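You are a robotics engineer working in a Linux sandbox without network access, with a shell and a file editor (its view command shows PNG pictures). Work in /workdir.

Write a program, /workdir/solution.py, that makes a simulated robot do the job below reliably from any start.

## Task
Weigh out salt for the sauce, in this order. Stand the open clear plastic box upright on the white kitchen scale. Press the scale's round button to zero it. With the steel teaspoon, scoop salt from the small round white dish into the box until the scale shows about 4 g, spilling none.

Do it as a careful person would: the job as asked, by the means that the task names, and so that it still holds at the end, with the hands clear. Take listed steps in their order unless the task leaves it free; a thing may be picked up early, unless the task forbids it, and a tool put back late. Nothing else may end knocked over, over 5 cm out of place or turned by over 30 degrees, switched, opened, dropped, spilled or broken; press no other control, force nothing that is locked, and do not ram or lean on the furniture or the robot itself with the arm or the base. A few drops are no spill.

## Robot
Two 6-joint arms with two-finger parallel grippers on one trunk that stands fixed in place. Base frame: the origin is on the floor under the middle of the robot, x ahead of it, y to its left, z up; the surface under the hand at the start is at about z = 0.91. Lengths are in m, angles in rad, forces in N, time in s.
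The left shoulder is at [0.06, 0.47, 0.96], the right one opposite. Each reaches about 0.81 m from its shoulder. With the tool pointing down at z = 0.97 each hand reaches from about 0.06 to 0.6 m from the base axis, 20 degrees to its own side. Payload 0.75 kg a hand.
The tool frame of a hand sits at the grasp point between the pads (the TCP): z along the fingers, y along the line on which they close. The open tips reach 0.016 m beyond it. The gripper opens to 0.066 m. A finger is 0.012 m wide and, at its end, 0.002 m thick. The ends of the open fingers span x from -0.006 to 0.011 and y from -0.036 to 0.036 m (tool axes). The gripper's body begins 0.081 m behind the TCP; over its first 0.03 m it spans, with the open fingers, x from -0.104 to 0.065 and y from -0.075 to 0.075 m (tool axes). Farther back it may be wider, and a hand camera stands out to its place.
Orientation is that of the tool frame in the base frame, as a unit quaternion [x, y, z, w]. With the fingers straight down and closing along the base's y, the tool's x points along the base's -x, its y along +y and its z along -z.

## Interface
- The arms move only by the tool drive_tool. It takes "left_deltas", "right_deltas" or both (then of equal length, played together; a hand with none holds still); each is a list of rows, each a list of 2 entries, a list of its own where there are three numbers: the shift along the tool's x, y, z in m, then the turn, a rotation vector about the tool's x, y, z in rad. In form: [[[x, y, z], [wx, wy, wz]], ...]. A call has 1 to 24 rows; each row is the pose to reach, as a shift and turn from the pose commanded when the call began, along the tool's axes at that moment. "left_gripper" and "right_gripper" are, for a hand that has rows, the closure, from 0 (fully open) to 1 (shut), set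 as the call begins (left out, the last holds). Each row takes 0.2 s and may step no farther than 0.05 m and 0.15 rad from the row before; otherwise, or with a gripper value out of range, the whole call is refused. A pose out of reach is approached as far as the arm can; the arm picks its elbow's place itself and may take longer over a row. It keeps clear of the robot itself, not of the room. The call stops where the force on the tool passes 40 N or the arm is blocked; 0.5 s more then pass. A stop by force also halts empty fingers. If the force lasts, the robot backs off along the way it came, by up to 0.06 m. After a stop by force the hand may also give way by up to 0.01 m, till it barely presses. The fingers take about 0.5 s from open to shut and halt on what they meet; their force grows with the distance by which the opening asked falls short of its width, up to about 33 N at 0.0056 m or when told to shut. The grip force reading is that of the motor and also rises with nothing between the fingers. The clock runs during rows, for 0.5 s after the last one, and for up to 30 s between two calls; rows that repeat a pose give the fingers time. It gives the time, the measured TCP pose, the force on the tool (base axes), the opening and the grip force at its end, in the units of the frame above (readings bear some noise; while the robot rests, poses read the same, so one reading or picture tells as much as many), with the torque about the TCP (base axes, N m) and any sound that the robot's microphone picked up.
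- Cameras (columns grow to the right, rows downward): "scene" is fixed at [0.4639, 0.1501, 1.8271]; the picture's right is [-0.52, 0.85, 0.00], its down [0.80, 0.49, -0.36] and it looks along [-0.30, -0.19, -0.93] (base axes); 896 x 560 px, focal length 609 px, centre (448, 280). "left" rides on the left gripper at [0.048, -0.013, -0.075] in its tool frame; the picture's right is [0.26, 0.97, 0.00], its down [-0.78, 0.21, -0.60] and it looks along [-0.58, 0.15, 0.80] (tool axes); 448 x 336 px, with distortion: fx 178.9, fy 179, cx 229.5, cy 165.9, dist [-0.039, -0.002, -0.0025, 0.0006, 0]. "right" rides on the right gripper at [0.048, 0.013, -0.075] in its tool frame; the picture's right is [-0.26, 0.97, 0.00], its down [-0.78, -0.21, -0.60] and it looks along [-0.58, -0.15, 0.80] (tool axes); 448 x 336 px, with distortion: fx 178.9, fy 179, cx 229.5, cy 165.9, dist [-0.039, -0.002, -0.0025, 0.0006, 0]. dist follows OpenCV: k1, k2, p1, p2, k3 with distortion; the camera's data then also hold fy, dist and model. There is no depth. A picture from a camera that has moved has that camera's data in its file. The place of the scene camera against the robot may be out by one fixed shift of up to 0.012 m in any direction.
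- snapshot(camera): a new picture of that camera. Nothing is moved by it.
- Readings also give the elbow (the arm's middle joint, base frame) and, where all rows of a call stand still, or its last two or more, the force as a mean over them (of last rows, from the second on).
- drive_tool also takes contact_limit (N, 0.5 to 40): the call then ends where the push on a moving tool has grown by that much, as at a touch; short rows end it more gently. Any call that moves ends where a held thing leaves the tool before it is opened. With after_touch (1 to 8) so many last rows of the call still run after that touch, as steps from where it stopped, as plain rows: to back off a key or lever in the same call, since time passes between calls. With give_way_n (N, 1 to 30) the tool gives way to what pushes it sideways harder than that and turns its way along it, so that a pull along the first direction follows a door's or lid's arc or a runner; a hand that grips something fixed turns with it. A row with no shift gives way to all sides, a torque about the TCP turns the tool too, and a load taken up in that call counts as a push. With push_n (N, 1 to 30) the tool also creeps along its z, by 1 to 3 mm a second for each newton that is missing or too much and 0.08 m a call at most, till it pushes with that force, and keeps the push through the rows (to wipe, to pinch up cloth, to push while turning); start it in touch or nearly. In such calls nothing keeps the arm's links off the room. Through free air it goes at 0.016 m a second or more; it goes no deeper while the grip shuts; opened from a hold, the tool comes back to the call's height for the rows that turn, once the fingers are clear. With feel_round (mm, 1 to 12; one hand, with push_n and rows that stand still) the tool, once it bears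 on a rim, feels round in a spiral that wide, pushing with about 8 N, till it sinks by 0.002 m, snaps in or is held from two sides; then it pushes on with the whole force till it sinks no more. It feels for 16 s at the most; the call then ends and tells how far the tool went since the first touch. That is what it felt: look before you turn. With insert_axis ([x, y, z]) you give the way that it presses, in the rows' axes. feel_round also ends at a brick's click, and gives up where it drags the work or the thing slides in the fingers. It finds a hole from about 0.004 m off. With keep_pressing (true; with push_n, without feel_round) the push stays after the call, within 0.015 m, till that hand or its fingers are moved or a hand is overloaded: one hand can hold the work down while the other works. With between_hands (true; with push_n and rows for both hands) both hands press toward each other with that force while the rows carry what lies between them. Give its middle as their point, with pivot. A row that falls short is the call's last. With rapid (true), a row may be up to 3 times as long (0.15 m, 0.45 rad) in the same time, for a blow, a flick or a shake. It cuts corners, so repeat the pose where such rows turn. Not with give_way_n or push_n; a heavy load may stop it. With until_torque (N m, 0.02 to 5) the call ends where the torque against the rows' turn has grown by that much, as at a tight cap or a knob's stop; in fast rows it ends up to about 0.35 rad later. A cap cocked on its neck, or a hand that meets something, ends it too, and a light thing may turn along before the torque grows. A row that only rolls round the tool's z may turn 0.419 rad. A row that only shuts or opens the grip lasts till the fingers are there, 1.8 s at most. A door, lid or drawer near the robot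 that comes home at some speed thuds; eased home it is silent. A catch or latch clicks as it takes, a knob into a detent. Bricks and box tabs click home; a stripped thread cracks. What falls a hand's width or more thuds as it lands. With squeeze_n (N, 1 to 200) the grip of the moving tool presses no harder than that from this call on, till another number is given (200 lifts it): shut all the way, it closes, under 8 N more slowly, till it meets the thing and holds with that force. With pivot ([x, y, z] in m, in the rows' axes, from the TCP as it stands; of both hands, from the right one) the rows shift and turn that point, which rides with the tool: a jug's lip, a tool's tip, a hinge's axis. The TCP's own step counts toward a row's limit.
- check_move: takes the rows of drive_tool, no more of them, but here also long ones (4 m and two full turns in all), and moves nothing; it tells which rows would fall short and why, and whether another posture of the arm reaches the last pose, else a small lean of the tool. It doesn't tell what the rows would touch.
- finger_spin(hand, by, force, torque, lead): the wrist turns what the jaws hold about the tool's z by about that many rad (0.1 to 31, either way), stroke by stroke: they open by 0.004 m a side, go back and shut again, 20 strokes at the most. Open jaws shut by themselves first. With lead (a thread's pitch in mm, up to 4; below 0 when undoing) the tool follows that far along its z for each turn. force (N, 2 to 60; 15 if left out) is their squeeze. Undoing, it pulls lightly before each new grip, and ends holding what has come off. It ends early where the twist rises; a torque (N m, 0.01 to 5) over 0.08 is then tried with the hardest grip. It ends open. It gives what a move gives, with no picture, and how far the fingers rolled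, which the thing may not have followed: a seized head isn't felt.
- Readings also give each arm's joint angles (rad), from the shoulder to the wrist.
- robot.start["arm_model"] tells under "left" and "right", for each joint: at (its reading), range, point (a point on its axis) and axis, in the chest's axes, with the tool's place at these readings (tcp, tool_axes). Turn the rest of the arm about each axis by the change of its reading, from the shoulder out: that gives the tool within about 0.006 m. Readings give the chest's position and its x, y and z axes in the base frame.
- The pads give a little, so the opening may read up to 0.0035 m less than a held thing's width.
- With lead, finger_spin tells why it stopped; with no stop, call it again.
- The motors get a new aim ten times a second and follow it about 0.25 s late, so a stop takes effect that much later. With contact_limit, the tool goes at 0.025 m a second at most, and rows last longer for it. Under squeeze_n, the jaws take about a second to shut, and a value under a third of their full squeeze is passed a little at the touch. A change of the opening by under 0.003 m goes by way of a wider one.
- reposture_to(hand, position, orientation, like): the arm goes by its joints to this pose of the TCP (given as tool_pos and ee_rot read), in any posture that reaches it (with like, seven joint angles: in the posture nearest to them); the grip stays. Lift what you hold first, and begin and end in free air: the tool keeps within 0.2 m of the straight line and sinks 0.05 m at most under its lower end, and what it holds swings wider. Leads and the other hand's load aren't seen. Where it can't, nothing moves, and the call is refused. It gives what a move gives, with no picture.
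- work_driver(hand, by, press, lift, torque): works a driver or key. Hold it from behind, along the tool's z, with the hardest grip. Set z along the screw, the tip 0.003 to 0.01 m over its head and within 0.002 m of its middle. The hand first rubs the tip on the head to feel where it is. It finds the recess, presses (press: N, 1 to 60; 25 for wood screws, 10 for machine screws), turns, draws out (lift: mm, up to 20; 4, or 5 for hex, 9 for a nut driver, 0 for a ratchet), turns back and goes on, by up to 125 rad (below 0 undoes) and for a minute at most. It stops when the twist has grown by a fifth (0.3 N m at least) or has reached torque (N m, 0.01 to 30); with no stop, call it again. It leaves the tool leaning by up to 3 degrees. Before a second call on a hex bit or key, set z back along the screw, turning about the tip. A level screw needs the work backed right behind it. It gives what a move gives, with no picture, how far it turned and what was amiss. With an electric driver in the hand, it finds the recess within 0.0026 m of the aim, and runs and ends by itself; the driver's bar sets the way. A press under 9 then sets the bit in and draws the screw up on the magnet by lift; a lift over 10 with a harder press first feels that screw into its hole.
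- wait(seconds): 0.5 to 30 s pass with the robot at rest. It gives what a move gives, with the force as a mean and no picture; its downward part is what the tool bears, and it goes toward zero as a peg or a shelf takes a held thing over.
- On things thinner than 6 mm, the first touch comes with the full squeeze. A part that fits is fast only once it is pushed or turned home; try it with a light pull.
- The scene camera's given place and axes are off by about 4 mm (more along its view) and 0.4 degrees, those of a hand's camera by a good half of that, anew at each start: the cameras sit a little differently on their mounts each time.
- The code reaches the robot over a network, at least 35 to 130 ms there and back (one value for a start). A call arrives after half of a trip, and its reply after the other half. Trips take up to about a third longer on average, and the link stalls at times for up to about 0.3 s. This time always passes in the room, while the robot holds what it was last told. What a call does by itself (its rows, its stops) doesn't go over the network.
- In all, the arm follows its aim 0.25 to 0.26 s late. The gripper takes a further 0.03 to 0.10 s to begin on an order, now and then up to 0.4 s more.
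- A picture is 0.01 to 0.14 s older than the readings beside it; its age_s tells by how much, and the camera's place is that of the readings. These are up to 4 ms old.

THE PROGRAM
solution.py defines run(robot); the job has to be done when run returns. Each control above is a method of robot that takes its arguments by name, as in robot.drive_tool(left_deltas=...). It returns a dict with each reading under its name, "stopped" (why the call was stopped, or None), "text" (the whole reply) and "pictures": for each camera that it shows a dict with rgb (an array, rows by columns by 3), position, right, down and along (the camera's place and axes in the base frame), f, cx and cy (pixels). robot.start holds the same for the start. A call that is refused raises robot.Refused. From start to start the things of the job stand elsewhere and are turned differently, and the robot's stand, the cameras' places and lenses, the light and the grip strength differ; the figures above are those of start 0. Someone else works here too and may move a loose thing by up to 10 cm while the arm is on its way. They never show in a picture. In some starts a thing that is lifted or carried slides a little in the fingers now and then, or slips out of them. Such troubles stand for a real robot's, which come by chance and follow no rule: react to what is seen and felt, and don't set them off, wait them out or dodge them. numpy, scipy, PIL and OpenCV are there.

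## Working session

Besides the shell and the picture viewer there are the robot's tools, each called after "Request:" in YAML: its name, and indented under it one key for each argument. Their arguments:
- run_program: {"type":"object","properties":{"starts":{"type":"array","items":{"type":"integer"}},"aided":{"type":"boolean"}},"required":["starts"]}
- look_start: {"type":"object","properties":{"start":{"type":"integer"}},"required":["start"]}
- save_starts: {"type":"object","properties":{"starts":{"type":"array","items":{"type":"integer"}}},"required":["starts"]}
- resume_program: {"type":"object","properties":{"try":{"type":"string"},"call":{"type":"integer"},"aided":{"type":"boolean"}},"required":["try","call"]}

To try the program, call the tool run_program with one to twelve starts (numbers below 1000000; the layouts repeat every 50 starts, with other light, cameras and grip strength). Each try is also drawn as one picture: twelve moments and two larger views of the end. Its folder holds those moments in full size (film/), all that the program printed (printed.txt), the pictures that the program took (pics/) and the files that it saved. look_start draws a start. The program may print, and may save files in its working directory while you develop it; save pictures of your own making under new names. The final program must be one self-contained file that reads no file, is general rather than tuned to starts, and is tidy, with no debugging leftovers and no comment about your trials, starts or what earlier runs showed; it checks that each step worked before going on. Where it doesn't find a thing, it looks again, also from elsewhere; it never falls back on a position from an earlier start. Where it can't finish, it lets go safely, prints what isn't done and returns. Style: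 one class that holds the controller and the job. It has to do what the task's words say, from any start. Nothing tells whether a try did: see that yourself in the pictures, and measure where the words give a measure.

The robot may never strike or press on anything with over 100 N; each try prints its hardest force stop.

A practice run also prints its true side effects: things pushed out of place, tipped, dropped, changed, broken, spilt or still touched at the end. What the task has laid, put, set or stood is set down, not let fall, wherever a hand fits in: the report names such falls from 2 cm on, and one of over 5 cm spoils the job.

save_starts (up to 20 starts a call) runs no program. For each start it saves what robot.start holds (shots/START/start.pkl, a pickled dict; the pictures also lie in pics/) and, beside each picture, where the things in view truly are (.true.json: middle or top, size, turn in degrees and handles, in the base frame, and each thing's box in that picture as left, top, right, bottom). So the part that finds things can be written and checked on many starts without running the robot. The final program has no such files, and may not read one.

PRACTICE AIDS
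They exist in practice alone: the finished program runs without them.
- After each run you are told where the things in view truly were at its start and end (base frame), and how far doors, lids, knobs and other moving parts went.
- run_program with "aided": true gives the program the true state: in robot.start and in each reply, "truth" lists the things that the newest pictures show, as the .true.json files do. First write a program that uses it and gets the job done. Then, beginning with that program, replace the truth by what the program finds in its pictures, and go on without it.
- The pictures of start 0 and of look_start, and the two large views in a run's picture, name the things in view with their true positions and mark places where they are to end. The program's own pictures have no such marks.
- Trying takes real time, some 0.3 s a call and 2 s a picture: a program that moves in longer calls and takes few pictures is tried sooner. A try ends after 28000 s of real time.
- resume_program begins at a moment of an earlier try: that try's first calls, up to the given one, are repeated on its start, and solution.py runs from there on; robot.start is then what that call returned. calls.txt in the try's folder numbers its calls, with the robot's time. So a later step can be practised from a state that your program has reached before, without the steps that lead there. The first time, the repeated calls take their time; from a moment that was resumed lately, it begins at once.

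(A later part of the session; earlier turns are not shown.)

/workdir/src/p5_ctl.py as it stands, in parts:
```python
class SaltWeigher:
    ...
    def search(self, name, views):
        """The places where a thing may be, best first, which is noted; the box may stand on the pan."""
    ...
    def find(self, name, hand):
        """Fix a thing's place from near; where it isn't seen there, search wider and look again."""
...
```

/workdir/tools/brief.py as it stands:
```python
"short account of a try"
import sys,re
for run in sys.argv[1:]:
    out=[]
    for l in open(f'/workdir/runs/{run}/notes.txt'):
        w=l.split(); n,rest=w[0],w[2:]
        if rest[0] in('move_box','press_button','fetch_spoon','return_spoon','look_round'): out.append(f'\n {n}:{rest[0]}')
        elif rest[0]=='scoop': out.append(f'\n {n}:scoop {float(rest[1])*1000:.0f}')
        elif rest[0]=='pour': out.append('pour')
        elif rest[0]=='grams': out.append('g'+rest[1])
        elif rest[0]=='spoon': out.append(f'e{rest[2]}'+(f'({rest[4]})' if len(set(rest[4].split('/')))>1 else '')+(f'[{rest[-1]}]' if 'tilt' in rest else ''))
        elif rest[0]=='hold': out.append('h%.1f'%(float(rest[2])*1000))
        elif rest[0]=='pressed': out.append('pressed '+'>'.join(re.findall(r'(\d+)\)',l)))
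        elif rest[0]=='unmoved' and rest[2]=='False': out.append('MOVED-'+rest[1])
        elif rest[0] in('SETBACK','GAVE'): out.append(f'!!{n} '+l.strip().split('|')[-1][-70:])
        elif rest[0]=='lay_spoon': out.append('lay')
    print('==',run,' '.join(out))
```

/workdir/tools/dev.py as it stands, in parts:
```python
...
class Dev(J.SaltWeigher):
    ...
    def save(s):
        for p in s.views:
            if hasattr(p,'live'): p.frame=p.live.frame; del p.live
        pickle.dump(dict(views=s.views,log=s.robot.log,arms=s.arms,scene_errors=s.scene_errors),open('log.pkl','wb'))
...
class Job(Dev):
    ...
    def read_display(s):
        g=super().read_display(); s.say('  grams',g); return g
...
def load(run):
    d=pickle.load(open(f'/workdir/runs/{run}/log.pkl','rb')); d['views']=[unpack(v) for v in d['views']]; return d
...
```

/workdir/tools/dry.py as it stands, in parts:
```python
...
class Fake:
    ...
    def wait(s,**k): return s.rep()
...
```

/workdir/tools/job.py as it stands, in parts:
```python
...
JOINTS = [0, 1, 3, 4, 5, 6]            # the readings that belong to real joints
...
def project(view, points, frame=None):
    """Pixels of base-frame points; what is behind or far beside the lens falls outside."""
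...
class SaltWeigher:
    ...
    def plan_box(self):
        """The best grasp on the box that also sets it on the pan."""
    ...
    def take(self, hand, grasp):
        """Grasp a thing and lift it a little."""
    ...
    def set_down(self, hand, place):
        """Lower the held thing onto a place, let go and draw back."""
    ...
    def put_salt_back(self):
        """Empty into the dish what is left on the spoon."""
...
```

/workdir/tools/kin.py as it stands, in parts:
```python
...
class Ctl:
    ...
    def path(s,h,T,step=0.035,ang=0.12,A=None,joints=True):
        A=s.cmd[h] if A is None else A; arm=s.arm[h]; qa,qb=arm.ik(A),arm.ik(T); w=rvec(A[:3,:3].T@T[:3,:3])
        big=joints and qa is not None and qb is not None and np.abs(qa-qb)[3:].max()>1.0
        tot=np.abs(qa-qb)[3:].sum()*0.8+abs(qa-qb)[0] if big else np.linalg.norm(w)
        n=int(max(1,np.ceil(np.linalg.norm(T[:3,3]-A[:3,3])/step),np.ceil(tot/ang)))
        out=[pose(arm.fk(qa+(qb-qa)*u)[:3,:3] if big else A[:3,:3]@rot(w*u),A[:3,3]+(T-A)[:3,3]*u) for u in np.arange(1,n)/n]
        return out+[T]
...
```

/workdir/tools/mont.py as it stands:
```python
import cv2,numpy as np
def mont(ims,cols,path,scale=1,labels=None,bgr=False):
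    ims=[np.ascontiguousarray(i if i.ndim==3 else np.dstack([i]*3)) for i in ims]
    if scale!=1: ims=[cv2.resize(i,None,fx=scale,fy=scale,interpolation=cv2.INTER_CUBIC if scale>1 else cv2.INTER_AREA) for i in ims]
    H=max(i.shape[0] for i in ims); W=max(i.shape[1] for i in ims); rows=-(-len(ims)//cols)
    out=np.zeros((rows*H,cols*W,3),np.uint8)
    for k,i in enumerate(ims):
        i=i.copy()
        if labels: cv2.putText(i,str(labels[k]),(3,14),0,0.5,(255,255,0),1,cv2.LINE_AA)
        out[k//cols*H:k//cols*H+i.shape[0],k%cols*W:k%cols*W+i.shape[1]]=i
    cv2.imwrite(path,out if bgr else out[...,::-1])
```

View /workdir/tmp/a.png

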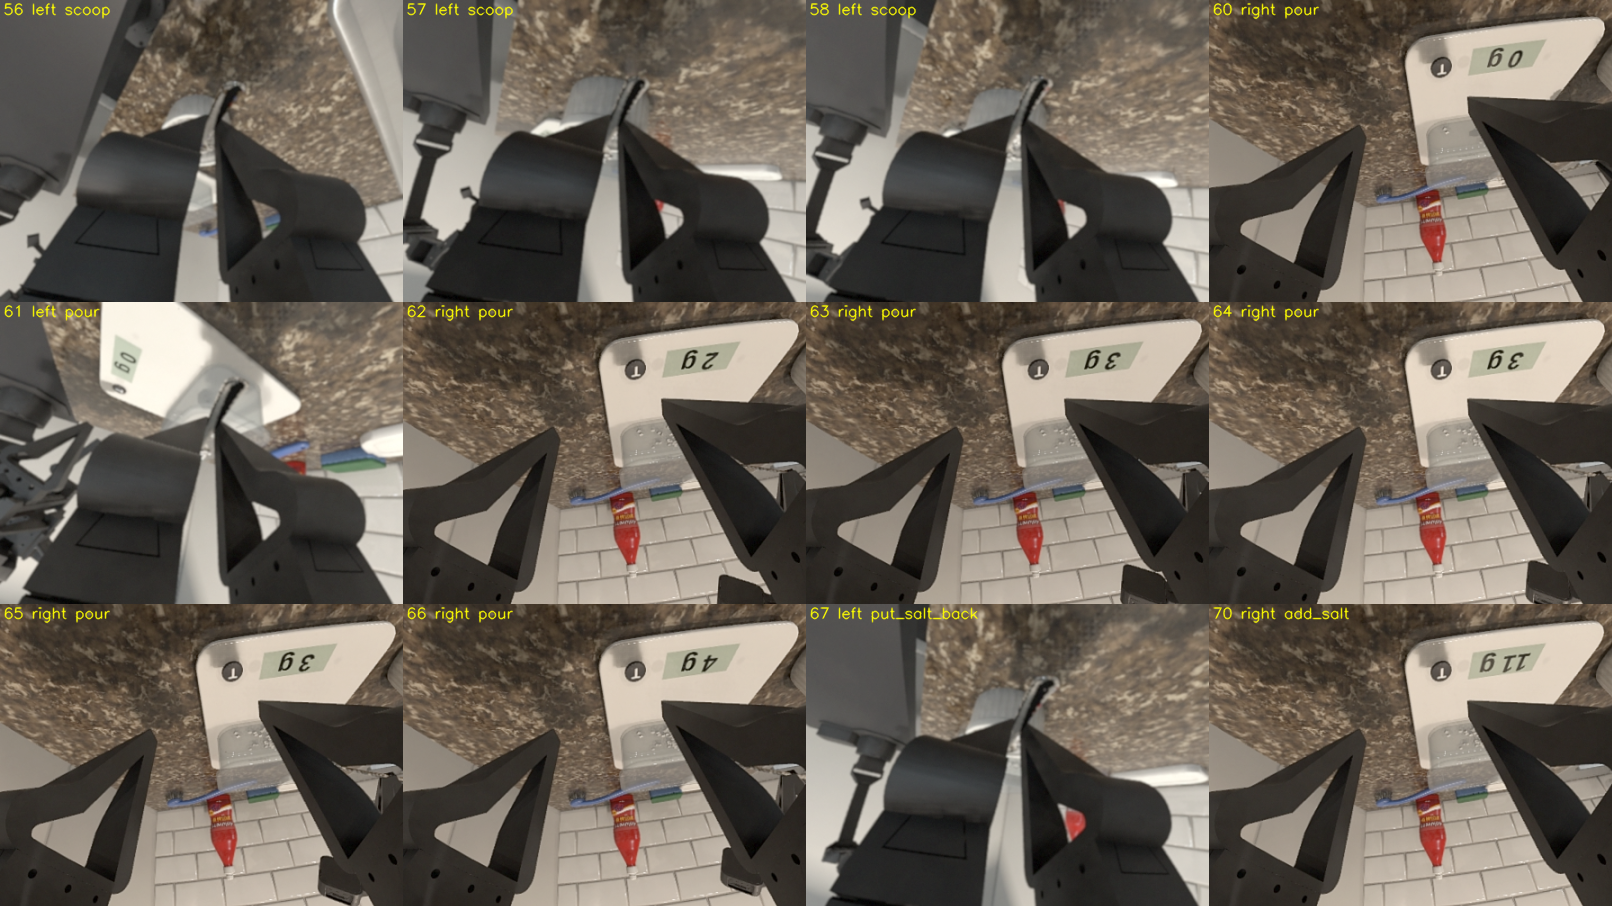

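```bash
cd /workdir; cat > tmp/t.py <<'E'
import sys; sys.path.insert(0,'/workdir/tools')
from dev import *
from mont import *
d=load('020_start172'); V=d['views']
def g(v): return (255*(v.rgb/255)**0.8).astype(np.uint8)
ims=[cv2.resize(g(V[i])[110:210,220:340],None,fx=4,fy=4,interpolation=cv2.INTER_CUBIC) for i in (62,65,66,70)]
for i in (59,68,69,75):
    v=V[i]; c=project(v,np.array([0.42,0.02,0.93])).astype(int); print(i,v.camera,v.n,v.truth['food box'],v.truth.get('kitchen scale'))
    ims.append(cv2.resize(g(v)[c[1]-50:c[1]+50,c[0]-60:c[0]+60],None,fx=4,fy=4,interpolation=cv2.INTER_CUBIC))
mont(ims,4,'/workdir/tmp/a.png',1)
for n,name,k,r in d['log']:
    if 155<n<182 and name=='drive_tool': print(n,r['t'],r['left_tool_pos'],r['left_ft_force'],r['left_finger_gap'],r.get('sound'),[(t['name'],t['centre'],t.get('yaw'),t.get('tilt')) for t in r.get('truth',[]) if t['name'] in('food box','teaspoon')])
print(d['log'][170][3].keys())
E
python3 tmp/t.py
```

```text
59 scene 156 {'name': 'food box', 'centre': [0.417, 0.021, 0.958], 'size': [0.162, 0.09, 0.061], 'yaw': 91.0, 'tilt': 0, 'foot_top_z': [0.928, 0.989]} {'name': 'kitchen scale', 'centre': [0.4, 0.02, 0.919], 'size': [0.17, 0.22, 0.018], 'yaw': -90.0, 'tilt': 0, 'foot_top_z': [0.91, 0.928]}
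68 scene 175 {'name': 'food box', 'centre': [0.416, 0.023, 0.958], 'size': [0.162, 0.09, 0.061], 'yaw': 91.0, 'tilt': 0, 'foot_top_z': [0.928, 0.989]} {'name': 'kitchen scale', 'centre': [0.4, 0.02, 0.919], 'size': [0.17, 0.22, 0.018], 'yaw': -90.0, 'tilt': 0, 'foot_top_z': [0.91, 0.928]}
69 scene 179 {'name': 'food box', 'centre': [0.416, 0.023, 0.958], 'size': [0.162, 0.09, 0.061], 'yaw': 91.0, 'tilt': 0, 'foot_top_z': [0.928, 0.989]} {'name': 'kitchen scale', 'centre': [0.4, 0.02, 0.919], 'size': [0.17, 0.22, 0.018], 'yaw': -90.0, 'tilt': 0, 'foot_top_z': [0.91, 0.928]}
75 scene 196 {'name': 'food box', 'centre': [0.416, 0.023, 0.958], 'size': [0.162, 0.09, 0.061], 'yaw': 91.0, 'tilt': 0, 'foot_top_z': [0.928, 0.989]} {'name': 'kitchen scale', 'centre': [0.4, 0.02, 0.919], 'size': [0.17, 0.22, 0.018], 'yaw': -90.0, 'tilt': 0, 'foot_top_z': [0.91, 0.928]}
159 317.5 [0.3751, 0.118, 1.0167] [-8.0, 7.2, -5.2] 0.0065 None [('food box', [0.417, 0.021, 0.958], 91.0, 0), ('teaspoon', [0.385, 0.09, 1.005], -69.0, 11)]
160 319.5 [0.3812, 0.1157, 1.0235] [3.0, -2.8, 3.7] 0.0065 None [('food box', [0.417, 0.021, 0.958], 91.0, 0), ('teaspoon', [0.387, 0.089, 1.004], -69.0, 23)]
161 321.8 [0.3834, 0.1088, 1.0276] [-3.8, 3.3, -0.9] 0.0065 None [('food box', [0.417, 0.021, 0.958], 91.0, 0), ('teaspoon', [0.384, 0.084, 1.005], -72.0, 35)]
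162 324.2 [0.3902, 0.102, 1.0279] [-3.5, 3.1, -1.5] 0.0065 None [('food box', [0.417, 0.021, 0.958], 91.0, 0), ('teaspoon', [0.386, 0.079, 1.003], -76.0, 50)]
164 326.3 [0.391, 0.1034, 1.0266] [4.4, -3.9, 3.2] 0.0063 None [('food box', [0.417, 0.021, 0.958], 91.0, 0), ('teaspoon', [0.384, 0.083, 1.004], -78.0, 55)]
166 328.2 [0.3907, 0.1028, 1.0293] [-8.4, 5.8, -1.6] 0.0063 None [('food box', [0.417, 0.021, 0.958], 91.0, 0), ('teaspoon', [0.383, 0.081, 1.008], -79.0, 58)]
168 330.1 [0.3903, 0.1042, 1.028] [-11.2, 8.2, -2.7] 0.0063 None [('food box', [0.417, 0.021, 0.958], 91.0, 0), ('teaspoon', [0.383, 0.082, 1.007], -80.0, 60)]
170 332.0 [0.3906, 0.1042, 1.0249] [-8.7, 6.0, -3.3] 0.0063 None [('food box', [0.417, 0.021, 0.958], 91.0, 0), ('teaspoon', [0.383, 0.082, 1.005], -81.0, 63)]
172 337.8 [0.3745, 0.1183, 1.0068] [1.8, -2.9, -4.6] 0.0063 None [('food box', [0.416, 0.022, 0.958], 91.0, 0), ('teaspoon', [0.383, 0.094, 0.994], -69.0, 14)]
173 344.1 [0.2965, 0.2728, 0.9879] [0.4, -2.2, 0.4] 0.0063 None [('food box', [0.416, 0.023, 0.958], 91.0, 0), ('teaspoon', [0.306, 0.249, 0.975], -72.0, 12)]
176 350.2 [0.3125, 0.2611, 1.0139] [2.2, -2.0, 3.9] 0.0063 None [('food box', [0.416, 0.023, 0.958], 91.0, 0), ('teaspoon', [0.304, 0.237, 0.993], -84.0, 69)]
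177 355.7 [0.3079, 0.2654, 1.0083] [12.9, -5.6, 3.4] 0.0063 None [('food box', [0.416, 0.023, 0.958], 91.0, 0), ('teaspoon', [0.306, 0.244, 0.984], -76.0, 41)]
178 359.0 [0.298, 0.2737, 0.9859] [2.8, -1.8, 1.3] 0.0063 None [('food box', [0.416, 0.023, 0.958], 91.0, 0), ('teaspoon', [0.307, 0.25, 0.973], -72.0, 12)]
dict_keys(['stopped', 'taken', 'truth'])
```

View /workdir/tmp/a.png

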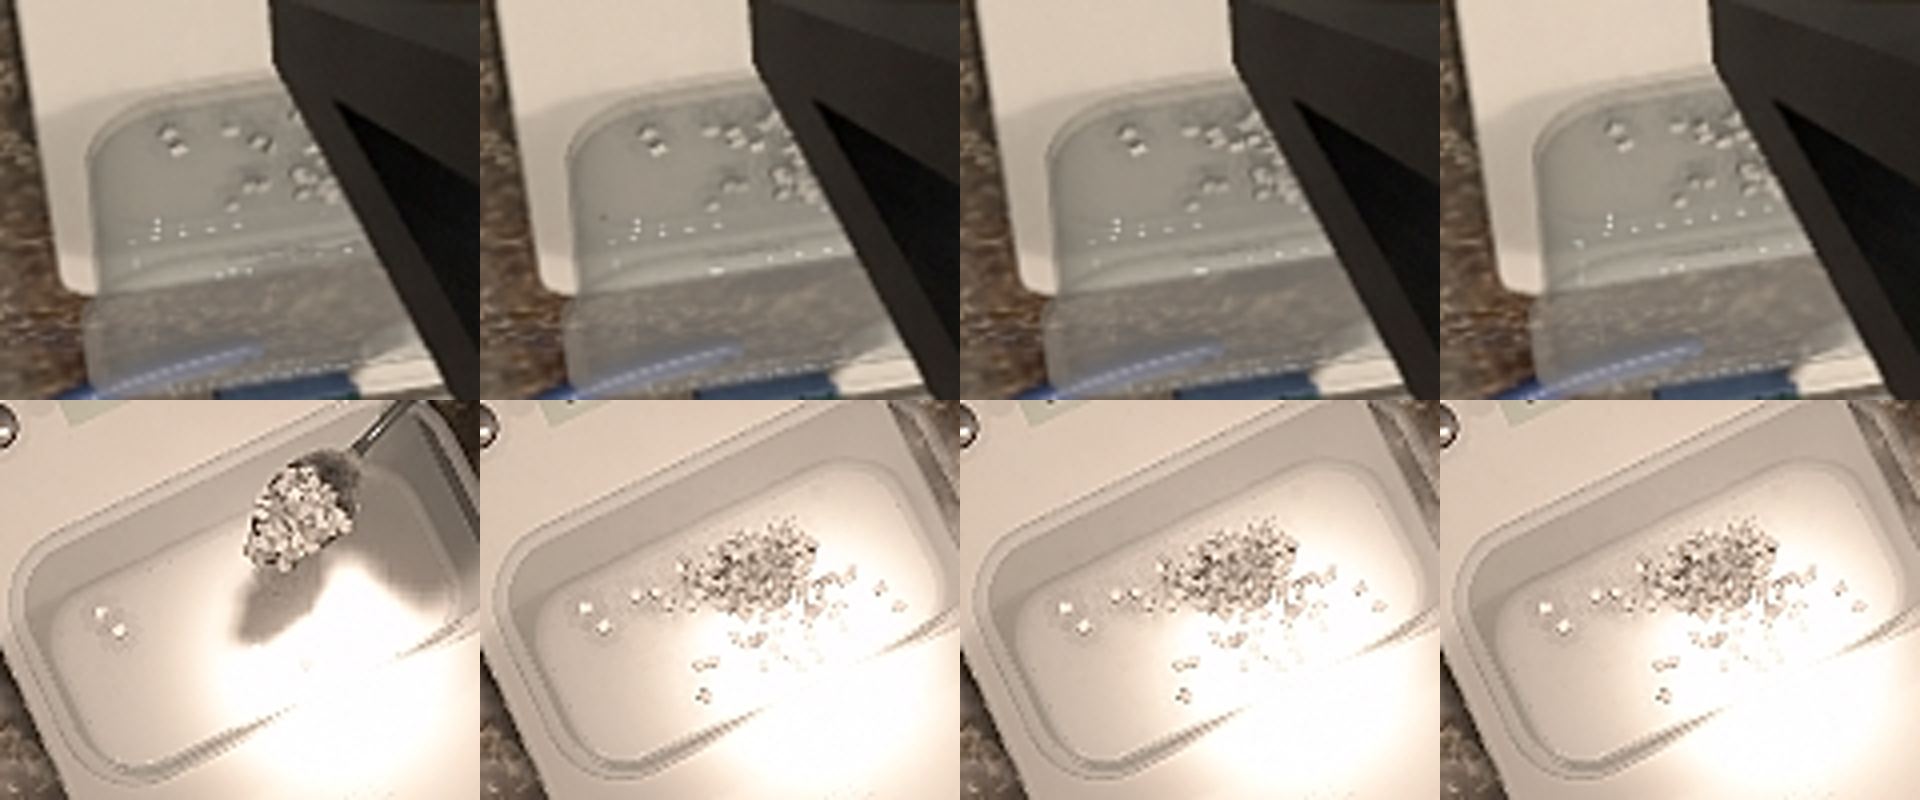

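```bash
cd /workdir; cat > tmp/t.py <<'E'
import sys; sys.path.insert(0,'/workdir/tools')
from dev import *
from mont import *
def g(v): return (255*(v.rgb/255)**0.8).astype(np.uint8)
ims=[];L=[]
for r in ('020_start172','020_start104','020_start155','020_start209','020_start164','020_start215'):
    d=load(r); V=[v for v in d['views'] if v.camera=='scene']
    for v in ([v for v in V if v.tag=='pour'][0],V[-1]):
        c=project(v,np.array([*v.truth['food box']['centre'][:2],0.94])).astype(int)
        ims.append(cv2.resize(g(v)[c[1]-45:c[1]+45,c[0]-55:c[0]+55],None,fx=4,fy=4,interpolation=cv2.INTER_CUBIC)); L.append(r)
    del d
mont(ims,4,'/workdir/tmp/a.png',1,labels=L)
E
python3 tmp/t.py; python3 tools/brief.py 020_start104 020_start155 020_start209 020_start164 020_start215 | grep -E "==|scoop" | cut -c1-250
```

```text
== 020_start104 
 127:scoop 15 e-1.8[15/12] e-1.8[30/28] e-5.4(6.6/6.9)[2/1] e-5.4(6.6/6.9)[3/1] pour g0 e-4.8(6.6/6.9)[3/1] g0 g0 g0 g3 g3 g3 g3 g3 g3 g3 MOVED-box 
 184:scoop 11 e-5.4(6.6/6.9)[13/14] e-5.7(6.6/6.9)[26/27] e-5.7(6.6/6.9)[3/0] e-5.7(6.6/6.9)[4/1] pour g3 e-5.7(6.6/6.9)[3/0] g3 g3 g3 g4 g4 g4 
== 020_start155 
 123:scoop 15 e-1.5[15/13] e0.0[30/29] e-2.7[3/3] e-2.7[2/0] pour g0 e-3.3[2/0] g0 g0 g0 g2 g2 g2 g3 g3 g3 g3 g3 g3 
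 168:scoop 11 e-2.7[15/14] e-1.8[29/29] e-3.3[2/2] e-3.0[2/0] pour g3 e-3.3[2/0] g3 g3 g3 g3 g4 g4 g4 
== 020_start209 
 120:scoop 15 e0.3[16/14] e1.2[29/29] e-3.6[6/4] e-3.3(6.5/6.9)[4/5] pour g0 e-3.3(6.5/6.9)[7/0] g0 g0 g0 g0 g0 g0 g0 g0 g0 g3 g3 g3 
 165:scoop 11 e-3.0(6.5/6.9)[10/15] e-2.7(6.5/6.9)[22/28] e-2.7(6.5/6.9)[8/1] e-3.3(6.5/6.9)[8/1] pour g3 e-3.3(6.5/6.9)[7/0] g3 g3 g3 g3 g3 g3 g3 g4 g4 g4 
== 020_start164 
 144:scoop 15 e0.9[15/15] e1.5[28/29] e-1.2[3/3] e-1.2[1/1] pour g0 e-1.2[1/0] g0 g0 g0 g0 g0 g2 g2 g2 g3 g3 g3 g3 
 189:scoop 11 e1.2(6.6/6.7)[20/16] e1.2(6.6/6.7)[31/28] e0.0(6.6/6.7)[3/2] e2.1(6.2/6.7)[8/7] pour g3 e1.5(6.2/6.7)[2/0] g3 g3 g3 g3 g3 g3 g4 g4 g4 
== 020_start215 
 123:scoop 15 e-1.2(6.5/6.6)[17/13] e-0.9(6.5/6.6)[32/28] e-7.8(6.5/6.6)[4/6] e-7.5(6.5/6.6)[3/1] pour g0 e-7.2(6.2/6.6)[5/5] g0 g0 g0 g0 g0 g3 g3 g3 g3 g3 g3 g3 
 170:scoop 11 e-12.0(5.9/6.6)[23/14] e-11.1(5.9/6.6)[37/29] e-21.0(5.4/6.6)[2/3] !!183  RuntimeError: the spoon has shifted in the fingers g3 g3 
 234:scoop 11 e-0.6[15/13] e-0.6[30/28] e-4.2[2/3] e-3.3[2/1] pour g4 e-4.2(6.1/6.6)[10/5] g4 g4 g4 
```

View /workdir/tmp/a.png

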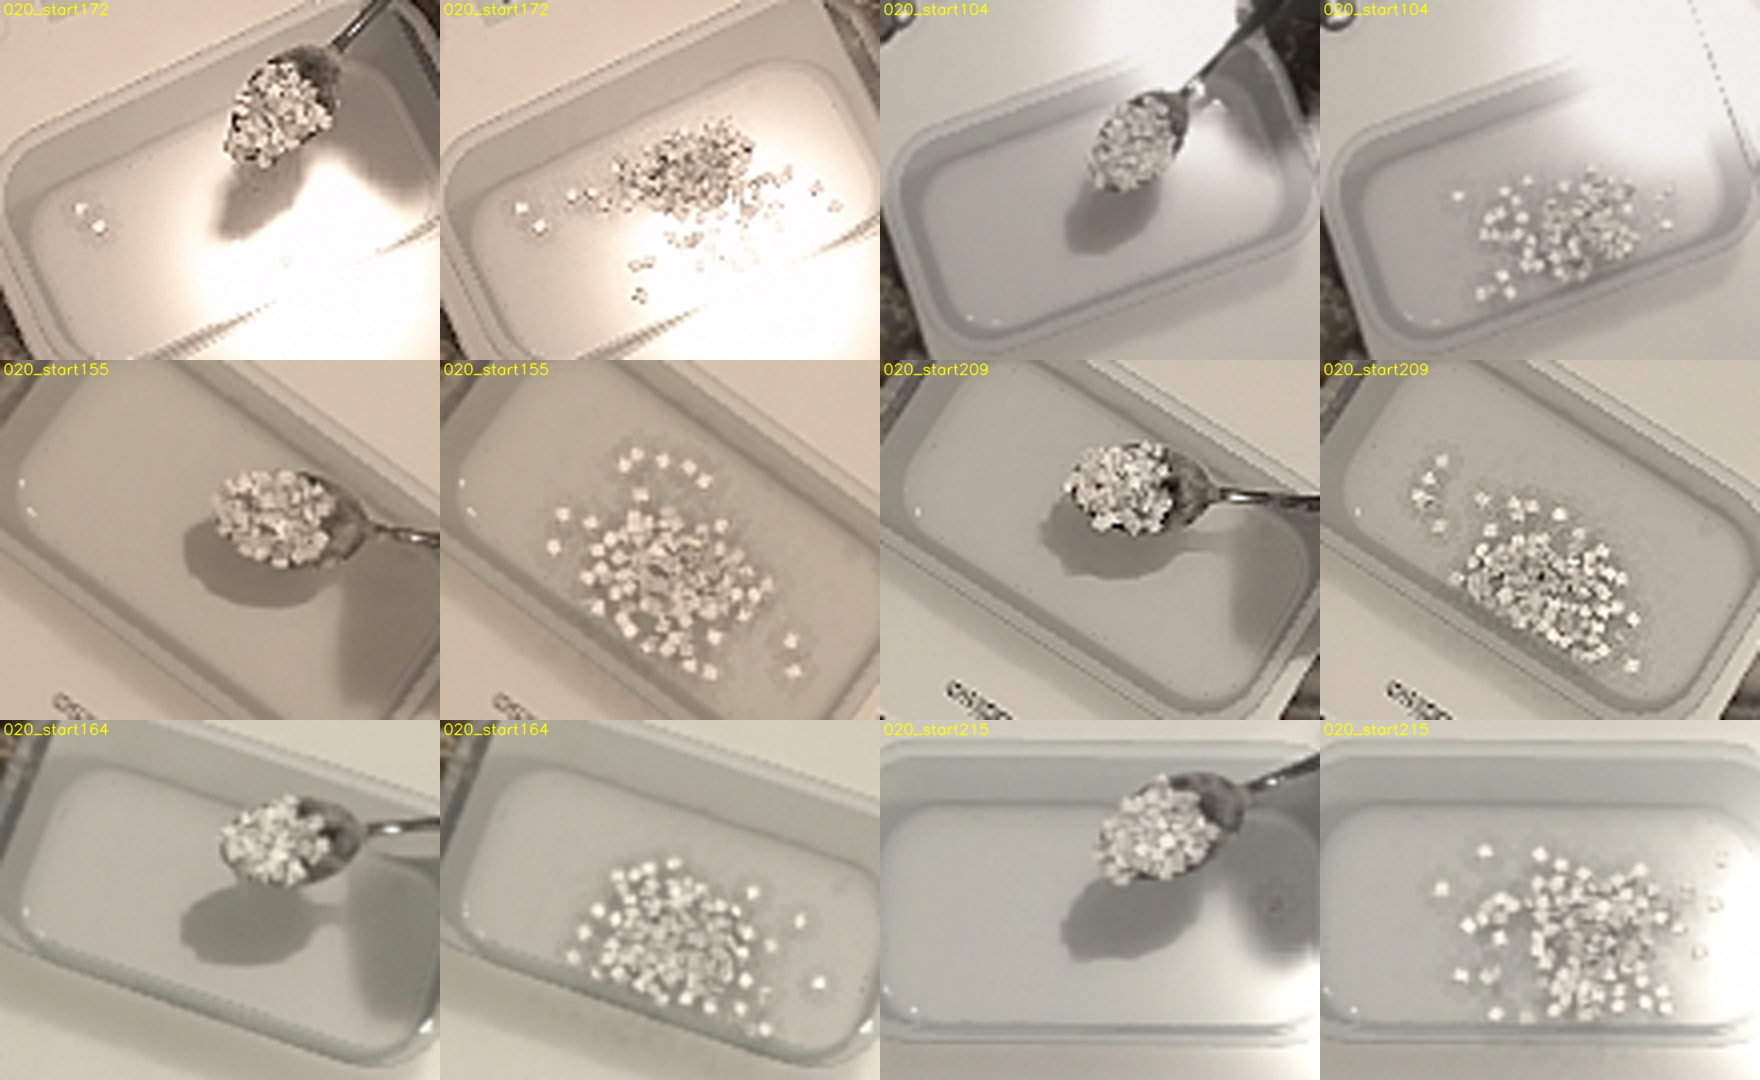

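```bash
cd /workdir; cat tools/wrapper.py; cat > solution.py <<'E'
import sys; sys.path.insert(0,'/workdir/tools')
from dev import *
def run(robot):
    j=Job(robot,'/workdir/runs/020_start172/ck_172_add_salt.pkl'); j.reply=robot.start
    try:
        print('after return', j.read_display())
        j.robot.wait(seconds=2); print('2 s', j.read_display())
        j.put_salt_back(); print('back', j.read_display())
        j.robot.wait(seconds=10); print('10 s', j.read_display())
        j.find('box','right'); j.take('right', j.plan_box()); 
        j.set_down('right', j.places['box']); print('reseated', j.read_display())
        j.robot.wait(seconds=5); print('5 s', j.read_display())
    finally: j.save()
E
```

```text
import sys; sys.path.insert(0,'/workdir/tools')
from dev import *
def run(robot):
    j=Job(robot)
    try: j.run()
    finally: j.save()
```

Request:
resume_program:
  try: "020_start172"
  call: 172
  aided: true

```text
start 172: the program ran to its end; ended at 422 s after 37 calls; force stops 0; side effects: teaspoon tipped; teaspoon is still touched; picture: runs/021_start172/film.png
truly, at the start (base frame, m): food box middle [0.442, -0.194, 0.94], turned 138.0 degrees; kitchen scale pan top [0.418, 0.02, 0.928], turned -90.0 degrees; kitchen scale tare button middle [0.314, -0.035, 0.929], slid to -0.0 (shut 0.0, open 0.002); teaspoon middle [0.348, 0.335, 0.917], turned -7.0 degrees; salt dish middle [0.329, 0.187, 0.933], turned -98.0 degrees; kitchen scale middle [0.4, 0.02, 0.919], turned -90.0 degrees; top sink unit drawer middle [0.475, -0.03, 0.788], slid to 0.0 (shut 0.0, open 0.475); dish brush middle [0.648, -0.08, 0.93], turned -85.0 degrees
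truly, at the end (base frame, m): food box middle [0.413, 0.025, 0.958], turned 91.0 degrees; kitchen scale pan top [0.418, 0.02, 0.928], turned -90.0 degrees; kitchen scale tare button middle [0.314, -0.035, 0.929], slid to -0.0 (shut 0.0, open 0.002); teaspoon middle [0.262, 0.507, 1.143], turned -2.0 degrees; salt dish middle [0.329, 0.187, 0.933], turned -98.0 degrees; kitchen scale middle [0.4, 0.02, 0.919], turned -90.0 degrees; dish brush middle [0.648, -0.08, 0.93], turned -85.0 degrees
truly, parts that move: kitchen scale tare button slides from 0 (shut) to 2 (open) mm: -0 at the start, -0 to 2 on the way, -0 at the end; top sink unit drawer slides from 0 (shut) to 475 (open) mm: 0 at the start, 0 to 0 on the way, 0 at the end; second sink unit drawer slides from 0 (shut) to 475 (open) mm: 0 at the start, 0 to 0 on the way, 0 at the end
after return 4
2 s 4
back 4
10 s 4
reseated 4
5 s 4
```

```bash
cd /workdir; grep -E "fit box|grams" runs/021_start172/notes.txt | cut -c1-200 | head; cat > solution.py <<'E'
import sys; sys.path.insert(0,'/workdir/tools')
from dev import *
def run(robot):
    j=Job(robot,'/workdir/runs/020_start172/ck_181_return_spoon.pkl'); j.reply=robot.start
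    try:
        j.reply=j.robot.wait(seconds=0.5)
        print('first', j.read_display())
        j.robot.wait(seconds=10); print('10 s', j.read_display())
        j.find('box','right'); j.take('right', j.plan_box()); 
        j.set_down('right', j.places['box']); print('reseated', j.read_display())
        j.robot.wait(seconds=5); print('5 s', j.read_display())
    finally: j.save()
E
```

```text
 173   338s   grams 4
 175   338s   grams 4
 182   363s   grams 4
 184   363s   grams 4
 190   387s     fit box 0.016 score 0.88 seen 0.94 [0.4222 0.0236 0.928 ] -89 ([0.416, 0.024, 0.958], 91.0, 0)
 197   395s     fit box 0.002 score 0.98 seen 0.66 [0.4239 0.0231 0.928 ] -88 ([0.416, 0.024, 0.958], 91.0, 0)
 197   395s     fit box 0.1 score 0.98 seen 0.66 [0.4239 0.0231 0.928 ] -88 ([0.416, 0.024, 0.958], 91.0, 0)
 207   416s   grams 4
 209   416s   grams 4
```

Request:
resume_program:
  try: "020_start172"
  call: 178
  aided: true

```text
start 172: the program ran to its end; ended at 420 s after 30 calls; force stops 0; side effects: teaspoon tipped; teaspoon is still touched; picture: runs/022_start172/film.png
truly, at the start (base frame, m): food box middle [0.442, -0.194, 0.94], turned 138.0 degrees; kitchen scale pan top [0.418, 0.02, 0.928], turned -90.0 degrees; kitchen scale tare button middle [0.314, -0.035, 0.929], slid to -0.0 (shut 0.0, open 0.002); teaspoon middle [0.348, 0.335, 0.917], turned -7.0 degrees; salt dish middle [0.329, 0.187, 0.933], turned -98.0 degrees; kitchen scale middle [0.4, 0.02, 0.919], turned -90.0 degrees; top sink unit drawer middle [0.475, -0.03, 0.788], slid to 0.0 (shut 0.0, open 0.475); dish brush middle [0.648, -0.08, 0.93], turned -85.0 degrees
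truly, at the end (base frame, m): food box middle [0.415, 0.025, 0.958], turned 92.0 degrees; kitchen scale pan top [0.418, 0.02, 0.928], turned -90.0 degrees; kitchen scale tare button middle [0.314, -0.035, 0.929], slid to -0.0 (shut 0.0, open 0.002); teaspoon middle [0.262, 0.506, 1.144], turned -2.0 degrees; salt dish middle [0.329, 0.187, 0.933], turned -98.0 degrees; kitchen scale middle [0.4, 0.02, 0.919], turned -90.0 degrees; dish brush middle [0.648, -0.08, 0.93], turned -85.0 degrees
truly, parts that move: kitchen scale tare button slides from 0 (shut) to 2 (open) mm: -0 at the start, -0 to -0 on the way, -0 at the end; top sink unit drawer slides from 0 (shut) to 475 (open) mm: 0 at the start, 0 to 0 on the way, 0 at the end
first 11
10 s 11
reseated 4
5 s 4
```

```bash
cd /workdir; cat > tmp/t.py <<'E'
import sys,glob,re; sys.path.insert(0,'/workdir/tools')
from dev import *
np.set_printoptions(precision=2,suppress=True,linewidth=200)
for r in sorted(glob.glob('runs/020_*')):
    cks=sorted(glob.glob(r+'/ck_*'),key=lambda p:int(re.search(r'ck_(\d+)',p).group(1)))
    print(r)
    for c in cks:
        if 'add_salt' in c or 'return' in c:
            n,_,d=pickle.load(open(c,'rb')); print('  ',n,np.degrees(d['arms']['left'].lag).ravel())
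E
python3 tmp/t.py | head -90
```

```text
runs/020_start104
   90 [-0.47 -0.68 -0.08  0.83 -0.27 -0.86 -0.47  0.89  0.4   0.83  0.23 -0.09]
   122 [-0.15 -0.9  -0.49 -0.27 -0.36 -0.06  0.21  0.93  0.68  0.44  0.29  0.47]
   169 [-0.26 -0.79 -0.59  0.06 -0.31 -0.24  0.01  1.65  0.78  0.54  0.53 -0.16]
   212 [-0.24 -0.64 -0.5   0.04 -0.23 -0.1   0.01  1.44  0.52  0.55  0.36 -0.1 ]
   221 [-0.24 -0.71 -0.38  0.61 -0.23 -0.1  -0.19  1.26  0.52  0.61  0.63 -0.1 ]
runs/020_start111
   106 [-0.38 -0.74 -0.13  0.64 -0.26 -0.59 -0.38  1.05  0.36  0.64  0.15 -0.21]
   137 [-0.33 -0.72 -0.49  0.05 -0.01 -0.3   0.15  1.57  0.04  0.44  0.14  0.04]
   184 [-0.35 -0.65 -0.41  0.02  0.17 -0.12 -0.03  1.76  0.2   0.77  0.27 -0.12]
   228 [-0.32 -0.38 -0.49 -0.14  0.28 -0.01  0.07  1.67  0.17  0.59  0.31  0.03]
   231 [-0.32 -0.38 -0.49 -0.14  0.28 -0.01  0.07  1.67  0.17  0.59  0.31  0.03]
   237 [-0.32 -0.66 -0.49 -0.28  0.24 -0.13  0.15  1.78  0.14  0.45  0.59  0.04]
   239 [-0.32 -0.66 -0.49 -0.28  0.06 -0.13  0.15  1.78  0.25  0.37  0.59  0.04]
   241 [-0.32 -0.66 -0.49 -0.28 -0.09 -0.13  0.15  1.68  0.32  0.36  0.59  0.15]
   243 [-0.32 -0.66 -0.49 -0.28 -0.11 -0.13  0.15  1.73  0.33  0.32  0.59  0.19]
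   245 [-0.32 -0.66 -0.49 -0.28 -0.3  -0.13  0.15  1.8   0.24  0.32  0.59  0.18]
   247 [-0.32 -0.66 -0.49 -0.28 -0.29 -0.13  0.15  1.77  0.34  0.21  0.59  0.18]
   254 [-0.32 -1.86 -1.18 -0.77 -0.29 -0.23  0.11  1.81  0.25  0.4   1.36  0.08]
runs/020_start121
   85 [-0.35 -0.7  -0.08  0.75 -0.4  -0.84 -0.35  0.85  0.58  0.75  0.31  0.19]
   172 [-0.36 -0.32  0.01  0.62  0.07 -0.22 -0.04  2.31  0.45  0.85  0.35 -0.21]
   190 [-0.47 -0.9   0.11  0.45 -0.1  -0.76  0.03  1.74  0.76  0.84  0.23 -0.09]
   236 [-0.37 -0.16 -0.2   0.51  0.19 -0.14 -0.02  2.24  0.22  0.75  0.21  0.11]
   285 [-0.47 -0.49 -0.34  0.03 -0.03 -0.04  0.03  1.58  0.76  0.69  0.26  0.05]
   330 [-0.28 -0.53 -0.54  0.23 -0.02  0.05 -0.03  1.46  0.84  0.57  0.46  0.05]
   375 [-0.39 -0.35 -0.5   0.24 -0.03 -0.13  0.07  1.49  0.55  0.66  0.36 -0.13]
   421 [-0.28 -0.22 -0.61  0.06 -0.11  0.09 -0.04  1.66  0.83  0.7   0.58  0.09]
   466 [-0.31 -0.42 -0.4   0.33 -0.03 -0.01 -0.11  1.28  0.52  0.79  0.32 -0.01]
   475 [-0.31 -0.6  -0.21  0.72 -0.03 -0.01 -0.31  0.99  0.52  0.79  0.62 -0.01]
   509 [-0.36 -0.48 -0.24  0.66 -0.33 -0.51 -0.06  1.98  0.65  0.95  0.58 -0.09]
   538 [-0.38 -0.42 -0.32  0.77 -0.11 -0.36 -0.08  2.04  0.44  0.85  0.5  -0.22]
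runs/020_start127
   84 [-0.48 -0.93 -0.04  0.76 -0.36 -0.78 -0.46  0.98  0.67  0.76  0.06 -0.02]
   148 [-0.42 -0.75 -0.44  0.7   0.15 -0.91 -0.07  1.12  0.39  0.78  1.01 -0.31]
   197 [-0.42 -0.53 -0.33 -0.19 -0.13  0.02  0.13  1.56  0.23  0.81  0.45  0.02]
   244 [-0.35 -0.5  -0.62 -0.04 -0.1   0.27 -0.01  1.69  0.52  0.72  0.48  0.27]
   291 [-0.21 -0.5  -0.67 -0.17  0.02  0.12  0.13  1.82  0.47  0.54  0.49  0.17]
   337 [-0.27 -0.59 -0.63 -0.09 -0.2   0.02  0.02  1.67  0.54  0.68  0.7   0.02]
   375 [-0.23 -0.73 -0.37 -0.13  0.07 -0.08  0.06  1.53  0.54  0.74  0.28  0.03]
   384 [-0.23 -0.63 -0.28  0.41  0.07 -0.08 -0.02  1.34  0.54  0.74  0.47 -0.08]
runs/020_start155
   85 [-0.42 -0.79 -0.04  0.75 -0.38 -0.83 -0.42  0.98  0.53  0.75  0.   -0.01]
   118 [-0.1  -1.27 -0.26 -0.19 -0.23 -0.04  0.28  0.73  0.77  0.13  0.34  0.59]
   165 [-0.31 -0.96 -0.4   0.05  0.05 -0.   -0.05  1.74  0.46  0.41  0.31  0.01]
   198 [-0.18 -0.57 -0.22 -0.02  0.13 -0.21 -0.09  1.75  0.34  0.17  0.13  0.07]
   207 [-0.18 -0.86 -0.21  0.44  0.13 -0.21 -0.17  1.46  0.34  0.44  0.3  -0.21]
runs/020_start164
   104 [-0.38 -0.75  0.08  0.75 -0.24 -0.72 -0.38  0.75  0.59  0.75 -0.02 -0.09]
   139 [-0.25 -1.01 -0.27  0.12 -0.26 -0.07  0.15  0.95  0.67  0.49 -0.08  0.25]
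   186 [-0.3  -0.74 -0.31 -0.08 -0.11 -0.18  0.04  1.46  0.72  0.47  0.1   0.08]
   225 [-0.28 -0.69 -0.35  0.04  0.08 -0.    0.06  1.09  0.82  0.6   0.25 -0.  ]
   234 [-0.28 -0.76 -0.23  0.55  0.08 -0.    0.03  0.81  0.82  0.6   0.21 -0.  ]
runs/020_start172
   79 [-0.26 -0.61 -0.16  0.51 -0.11 -0.65 -0.26  0.89  0.52  0.51  0.03  0.18]
   136 [-0.16 -0.56 -0.4  -0.5  -0.41 -0.3   0.07  0.66  0.66  0.24  0.14  0.17]
   172 [-0.04  0.35 -1.05 -0.58  0.2   0.42  0.35  1.13  0.19  0.02  0.63  0.42]
   181 [-0.04  0.07 -0.75 -0.46  0.2   0.42  0.26  1.06  0.19  0.02  0.48  0.42]
runs/020_start182
   81 [-0.42 -0.81  0.3   0.74 -0.45 -0.91 -0.42  0.66  0.7   0.74  0.06  0.  ]
   164 [-0.42 -0.62 -0.14  0.59 -0.08 -0.82 -0.05  1.19  0.86  0.97  0.68 -0.47]
   212 [-0.32 -0.63 -0.03  0.06 -0.34 -0.22  0.01  1.37  0.71  0.52  0.15 -0.22]
   251 [-0.33 -0.77 -0.01 -0.31 -0.09 -0.16  0.2   1.44  0.57  0.67 -0.05  0.17]
   282 [-0.33 -0.85 -0.09  0.3  -0.19 -0.2   0.08  1.1   0.7   0.54  0.26 -0.2 ]
   291 [-0.33 -0.88  0.12  0.69 -0.19 -0.2  -0.07  0.81  0.7   0.69  0.17 -0.2 ]
runs/020_start209
   82 [-0.42 -0.98  0.04  0.65 -0.33 -0.88 -0.42  0.79  0.69  0.65  0.15 -0.01]
   115 [-0.21 -0.98 -0.32 -0.25 -0.57 -0.13  0.12  1.23  0.79  0.37  0.16  0.09]
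   162 [-0.3  -0.75 -0.19  0.07 -0.02 -0.17  0.08  1.58  0.5   0.43  0.2  -0.09]
   205 [-0.29 -0.98 -0.29  0.15 -0.37 -0.05 -0.03  1.48  0.87  0.53  0.42 -0.05]
   214 [-0.29 -0.88 -0.39  0.72 -0.37 -0.05 -0.07  1.49  0.87  0.72  0.64 -0.05]
runs/020_start215
   85 [-0.33 -0.99  0.03  0.73 -0.41 -0.8  -0.33  0.87  0.58  0.73  0.1  -0.01]
   119 [-0.42 -0.9  -0.26  0.52  0.3  -0.82 -0.17  0.75  0.49  0.73  0.84 -0.38]
   167 [-0.22 -0.66 -0.58 -0.02  0.09  0.05  0.04  1.71  0.19  0.56  0.42  0.05]
   184 [-0.26 -1.01 -0.3   0.11 -0.2  -0.58 -0.07  1.26  0.88  0.86  0.42  0.05]
   230 [-0.6  -0.66 -0.31  0.63  0.18 -1.26 -0.06  1.13  0.57  0.84  0.95 -0.34]
   256 [-0.15 -0.84 -0.26  0.31 -0.23 -0.22  0.04  1.35  0.58  0.65  0.66 -0.22]
   265 [-0.15 -0.79 -0.34  0.48 -0.23 -0.22 -0.12  1.36  0.58  0.65  0.78 -0.2 ]
runs/020_start224
   80 [ 0.29 -0.31 -0.15 -0.4  -0.26 -0.24  0.29  1.12  0.23 -0.38  0.35  0.49]
   114 [-0.03 -0.28 -0.09 -1.43  0.25 -0.1   0.32  1.65  0.64 -0.79  0.65  1.12]
   161 [ 0.14  0.05 -0.41 -1.29 -0.12  0.13  0.31  2.12  0.48 -0.44 -0.04  0.73]
   204 [ 0.12 -0.1  -0.39 -1.22  0.09  0.02  0.3   2.14  0.51 -0.76  0.21  0.71]
   213 [ 0.12 -0.27 -0.64 -1.1   0.09  0.02  0.27  2.02  0.51 -0.76  0.26  0.64]
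runs/020_start233
   81 [-0.31 -0.74  0.27  0.69 -0.34 -0.88 -0.31  0.86  0.46  0.69 -0.02  0.19]
   133 [-0.35 -0.77 -0.05  0.75  0.24 -0.63 -0.08  1.19  0.51  0.75  0.56 -0.46]
   180 [-0.3  -0.81 -0.01 -0.39 -0.14 -0.28  0.04  1.38  0.41  1.14  0.14  0.05]
   205 [-0.3  -1.06  0.05 -0.12 -0.25 -0.38 -0.02  1.09  0.92  1.05  0.24 -0.38]
```

```bash
cd /workdir; cat > tmp/t2.py <<'E'
import sys,glob,re; sys.path.insert(0,'/workdir/tools')
from dev import *
np.set_printoptions(precision=2,suppress=True,linewidth=200)
d=pickle.load(open('runs/020_start172/log.pkl','rb'))
for n,name,k,r in d['log']:
    if 140<n<182 and name=='drive_tool': print(n,r['left_tool_pos'],np.degrees(np.array(r['left_joint angles'])[JOINTS]),r['left_ft_force'])
E
python3 tmp/t2.py; cat src/p1_geom.py
```

```text
142 [0.2878, 0.2705, 1.0479] [ 32.31 -25.73 121.41  15.53  61.88 -35.18] [2.1, 0.7, 0.5]
144 [0.293, 0.2652, 1.0266] [ 39.3  -14.61 112.59   3.32  73.11 -23.89] [-3.4, 5.1, -5.5]
149 [0.2981, 0.257, 1.0148] [ 42.69  -6.02 105.6   -1.38  81.59 -19.02] [-1.2, 0.9, -1.8]
150 [0.2985, 0.2575, 1.0147] [ 42.63  -6.02 105.71  -1.38  81.47 -19.6 ] [2.4, -1.8, 1.5]
151 [0.2916, 0.2511, 0.9718] [ 29.39 -22.69 139.17  39.71  36.9  -61.42] [4.1, -2.1, 0.1]
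153 [0.2882, 0.2611, 0.973] [ 30.19 -23.32 137.22  30.19  41.02 -52.08] [-0.9, -0.3, -1.9]
155 [0.3763, 0.1152, 1.0162] [ 42.23   4.53  99.29  20.23  47.38 -36.61] [-1.8, 1.9, -1.5]
159 [0.3751, 0.118, 1.0167] [ 42.28   4.93  97.92  18.11  50.19 -34.89] [-8.0, 7.2, -5.2]
160 [0.3812, 0.1157, 1.0235] [ 44.98  11.92  83.59   7.28  67.38 -24.58] [3.0, -2.8, 3.7]
161 [0.3834, 0.1088, 1.0276] [ 42.11  22.57  66.18  14.9   87.78 -18.39] [-3.8, 3.3, -0.9]
162 [0.3902, 0.102, 1.0279] [ 39.3   35.52  46.81  23.2  106.23  -6.42] [-3.5, 3.1, -1.5]
164 [0.391, 0.1034, 1.0266] [ 37.59  36.1   47.33  27.67 106.63  -3.78] [4.4, -3.9, 3.2]
166 [0.3907, 0.1028, 1.0293] [ 36.33  36.21  48.01  31.51 106.51  -1.78] [-8.4, 5.8, -1.6]
168 [0.3903, 0.1042, 1.028] [ 35.18  36.21  49.5   34.49 106.23  -0.57] [-11.2, 8.2, -2.7]
170 [0.3906, 0.1042, 1.0249] [ 34.09  36.5   50.88  37.7  105.71   0.52] [-8.7, 6.0, -3.3]
172 [0.3745, 0.1183, 1.0068] [ 42.4    5.79  98.38  17.99  49.9  -34.89] [1.8, -2.9, -4.6]
173 [0.2965, 0.2728, 0.9879] [ 24.41 -21.43 131.89  31.68  51.51 -64.  ] [0.4, -2.2, 0.4]
176 [0.3125, 0.2611, 1.0139] [ 18.39  10.31  98.72  37.41 102.22 -21.31] [2.2, -2.0, 3.9]
177 [0.3079, 0.2654, 1.0083] [ 29.22  -3.5  105.88  16.9   83.42 -34.89] [12.9, -5.6, 3.4]
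178 [0.298, 0.2737, 0.9859] [ 24.18 -20.68 131.49  31.23  52.02 -63.83] [2.8, -1.8, 1.3]
# ---------------------------------------------------------------- geometry

def rot(vector):
    return cv2.Rodrigues(np.asarray(vector, float))[0]


def rotvec(matrix):
    return Rotation.from_matrix(matrix).as_rotvec()


def pose(rotation=np.eye(3), position=(0, 0, 0)):
    result = np.eye(4)
    result[:3, :3], result[:3, 3] = rotation, position
    return result


def small_pose(six):
    return pose(rot(six[3:]), six[:3])


def moved(frame, shift):
    return pose(frame[:3, :3], frame[:3, 3] + shift)


def apply(frame, points):
    return np.asarray(points) @ frame[:3, :3].T + frame[:3, 3]


def unit(vector):
    return np.asarray(vector) / norm(vector, axis=-1, keepdims=True)


def wrap(angle):
    return (angle + np.pi) % (2 * np.pi) - np.pi


def nearest_rotation(matrix):
    u, _, v = np.linalg.svd(matrix)
    return u @ v


def angle_about(axis, first, second):
    """The turn about the axis that brings the first vector over the second."""
    across = first @ second - (axis @ first) * (axis @ second)
    return np.arctan2(axis @ np.cross(first, second), across)


def attitude(yaw, pitch=0.0, roll=0.0):
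    """Axes whose x heads along yaw, dips by pitch and is rolled about itself."""
    return rot(EZ * yaw) @ rot(EY * pitch) @ rot(EX * roll)


def tool_down(yaw, lean=0.0, roll=0.0):
    """Tool axes: fingers down and leaning toward yaw, the way the hand camera looks."""
    return rot(EZ * yaw) @ rot(EX * roll) @ rot(-EY * lean) @ np.diag([-1.0, 1.0, -1.0])


def heading(frame):
    return np.arctan2(frame[1, 0], frame[0, 0])


def gap_between(first, second):
    """Distance and angle between two poses."""
    return norm(first[:3, 3] - second[:3, 3]), norm(rotvec(first[:3, :3].T @ second[:3, :3]))


def blend(first, second, share):
    turn = rotvec(first[:3, :3].T @ second[:3, :3])
    return pose(first[:3, :3] @ rot(turn * share), first[:3, 3] + (second - first)[:3, 3] * share)


def forward(arm, joints):
    """The tool's pose by the maker's model."""
    frame = np.eye(4)
    for axis, point, angle in zip(arm.axis, arm.point, joints - arm.at):
        turn = rot(axis * angle)
        frame = frame @ pose(turn, point - turn @ point)
    return frame @ arm.home


def inverse(arm, frame):
    """The joints for a pose by the maker's model (elbow up), or None beyond reach."""
    shoulder, elbow, wrist = arm.point[[1, 2, 4]]
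    upper, fore, axis = elbow - shoulder, wrist - elbow, arm.axis
    reach = apply(frame @ inv(arm.home), wrist) - shoulder
    bend = (reach @ reach - upper @ upper - fore @ fore) / (2 * norm(upper) * norm(fore))
    if abs(bend) > 1:
        return None
    a = angle_about(axis[0], upper + fore, reach)
    c = np.arccos(bend) - angle_about(axis[2], upper, fore)
    b = angle_about(axis[1], upper + rot(axis[2] * c) @ fore, rot(-axis[0] * a) @ reach)
    rest = (rot(axis[0] * a) @ rot(axis[1] * b) @ rot(axis[2] * c)).T @ frame[:3, :3]
    fingers = arm.home[:3, 2]
    e = np.arccos(np.clip(unit(fore) @ rest[:, 2], -1, 1)) - angle_about(axis[4], fore, fingers)
    d = angle_about(axis[3], rot(axis[4] * e) @ fingers, rest[:, 2])
    f = angle_about(axis[5], arm.home[:3, 0], (rot(axis[3] * d) @ rot(axis[4] * e)).T @ rest[:, 0])
    return wrap(arm.at + [a, b, c, d, e, f])


def true_tool(arm, joints, errors=None):
    errors = arm.errors if errors is None else errors
    return small_pose(errors[12:]) @ forward(arm, joints + errors[:6])


def true_camera(arm, joints, errors=None):
    errors = arm.errors if errors is None else errors
    return true_tool(arm, joints, errors) @ small_pose(errors[6:12]) @ arm.mount


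def joints_for(arm, frame, margin=0.05):
    """The readings at which the tool truly has this pose, or None if too near a limit."""
    joints = inverse(arm, inv(small_pose(arm.errors[12:])) @ frame)
    if joints is None:
        return None
    joints = joints - arm.errors[:6]
    return joints if joint_room(arm, joints) >= margin else None


def joint_room(arm, joints):
    """The angle to the nearest joint limit, the stretched elbow or the straight wrist."""
    return min((joints - arm.range[:, 0]).min(), (arm.range[:, 1] - joints).min(),
               0.5 * (joints[2] - 0.3), joints[4] - 0.2)
```

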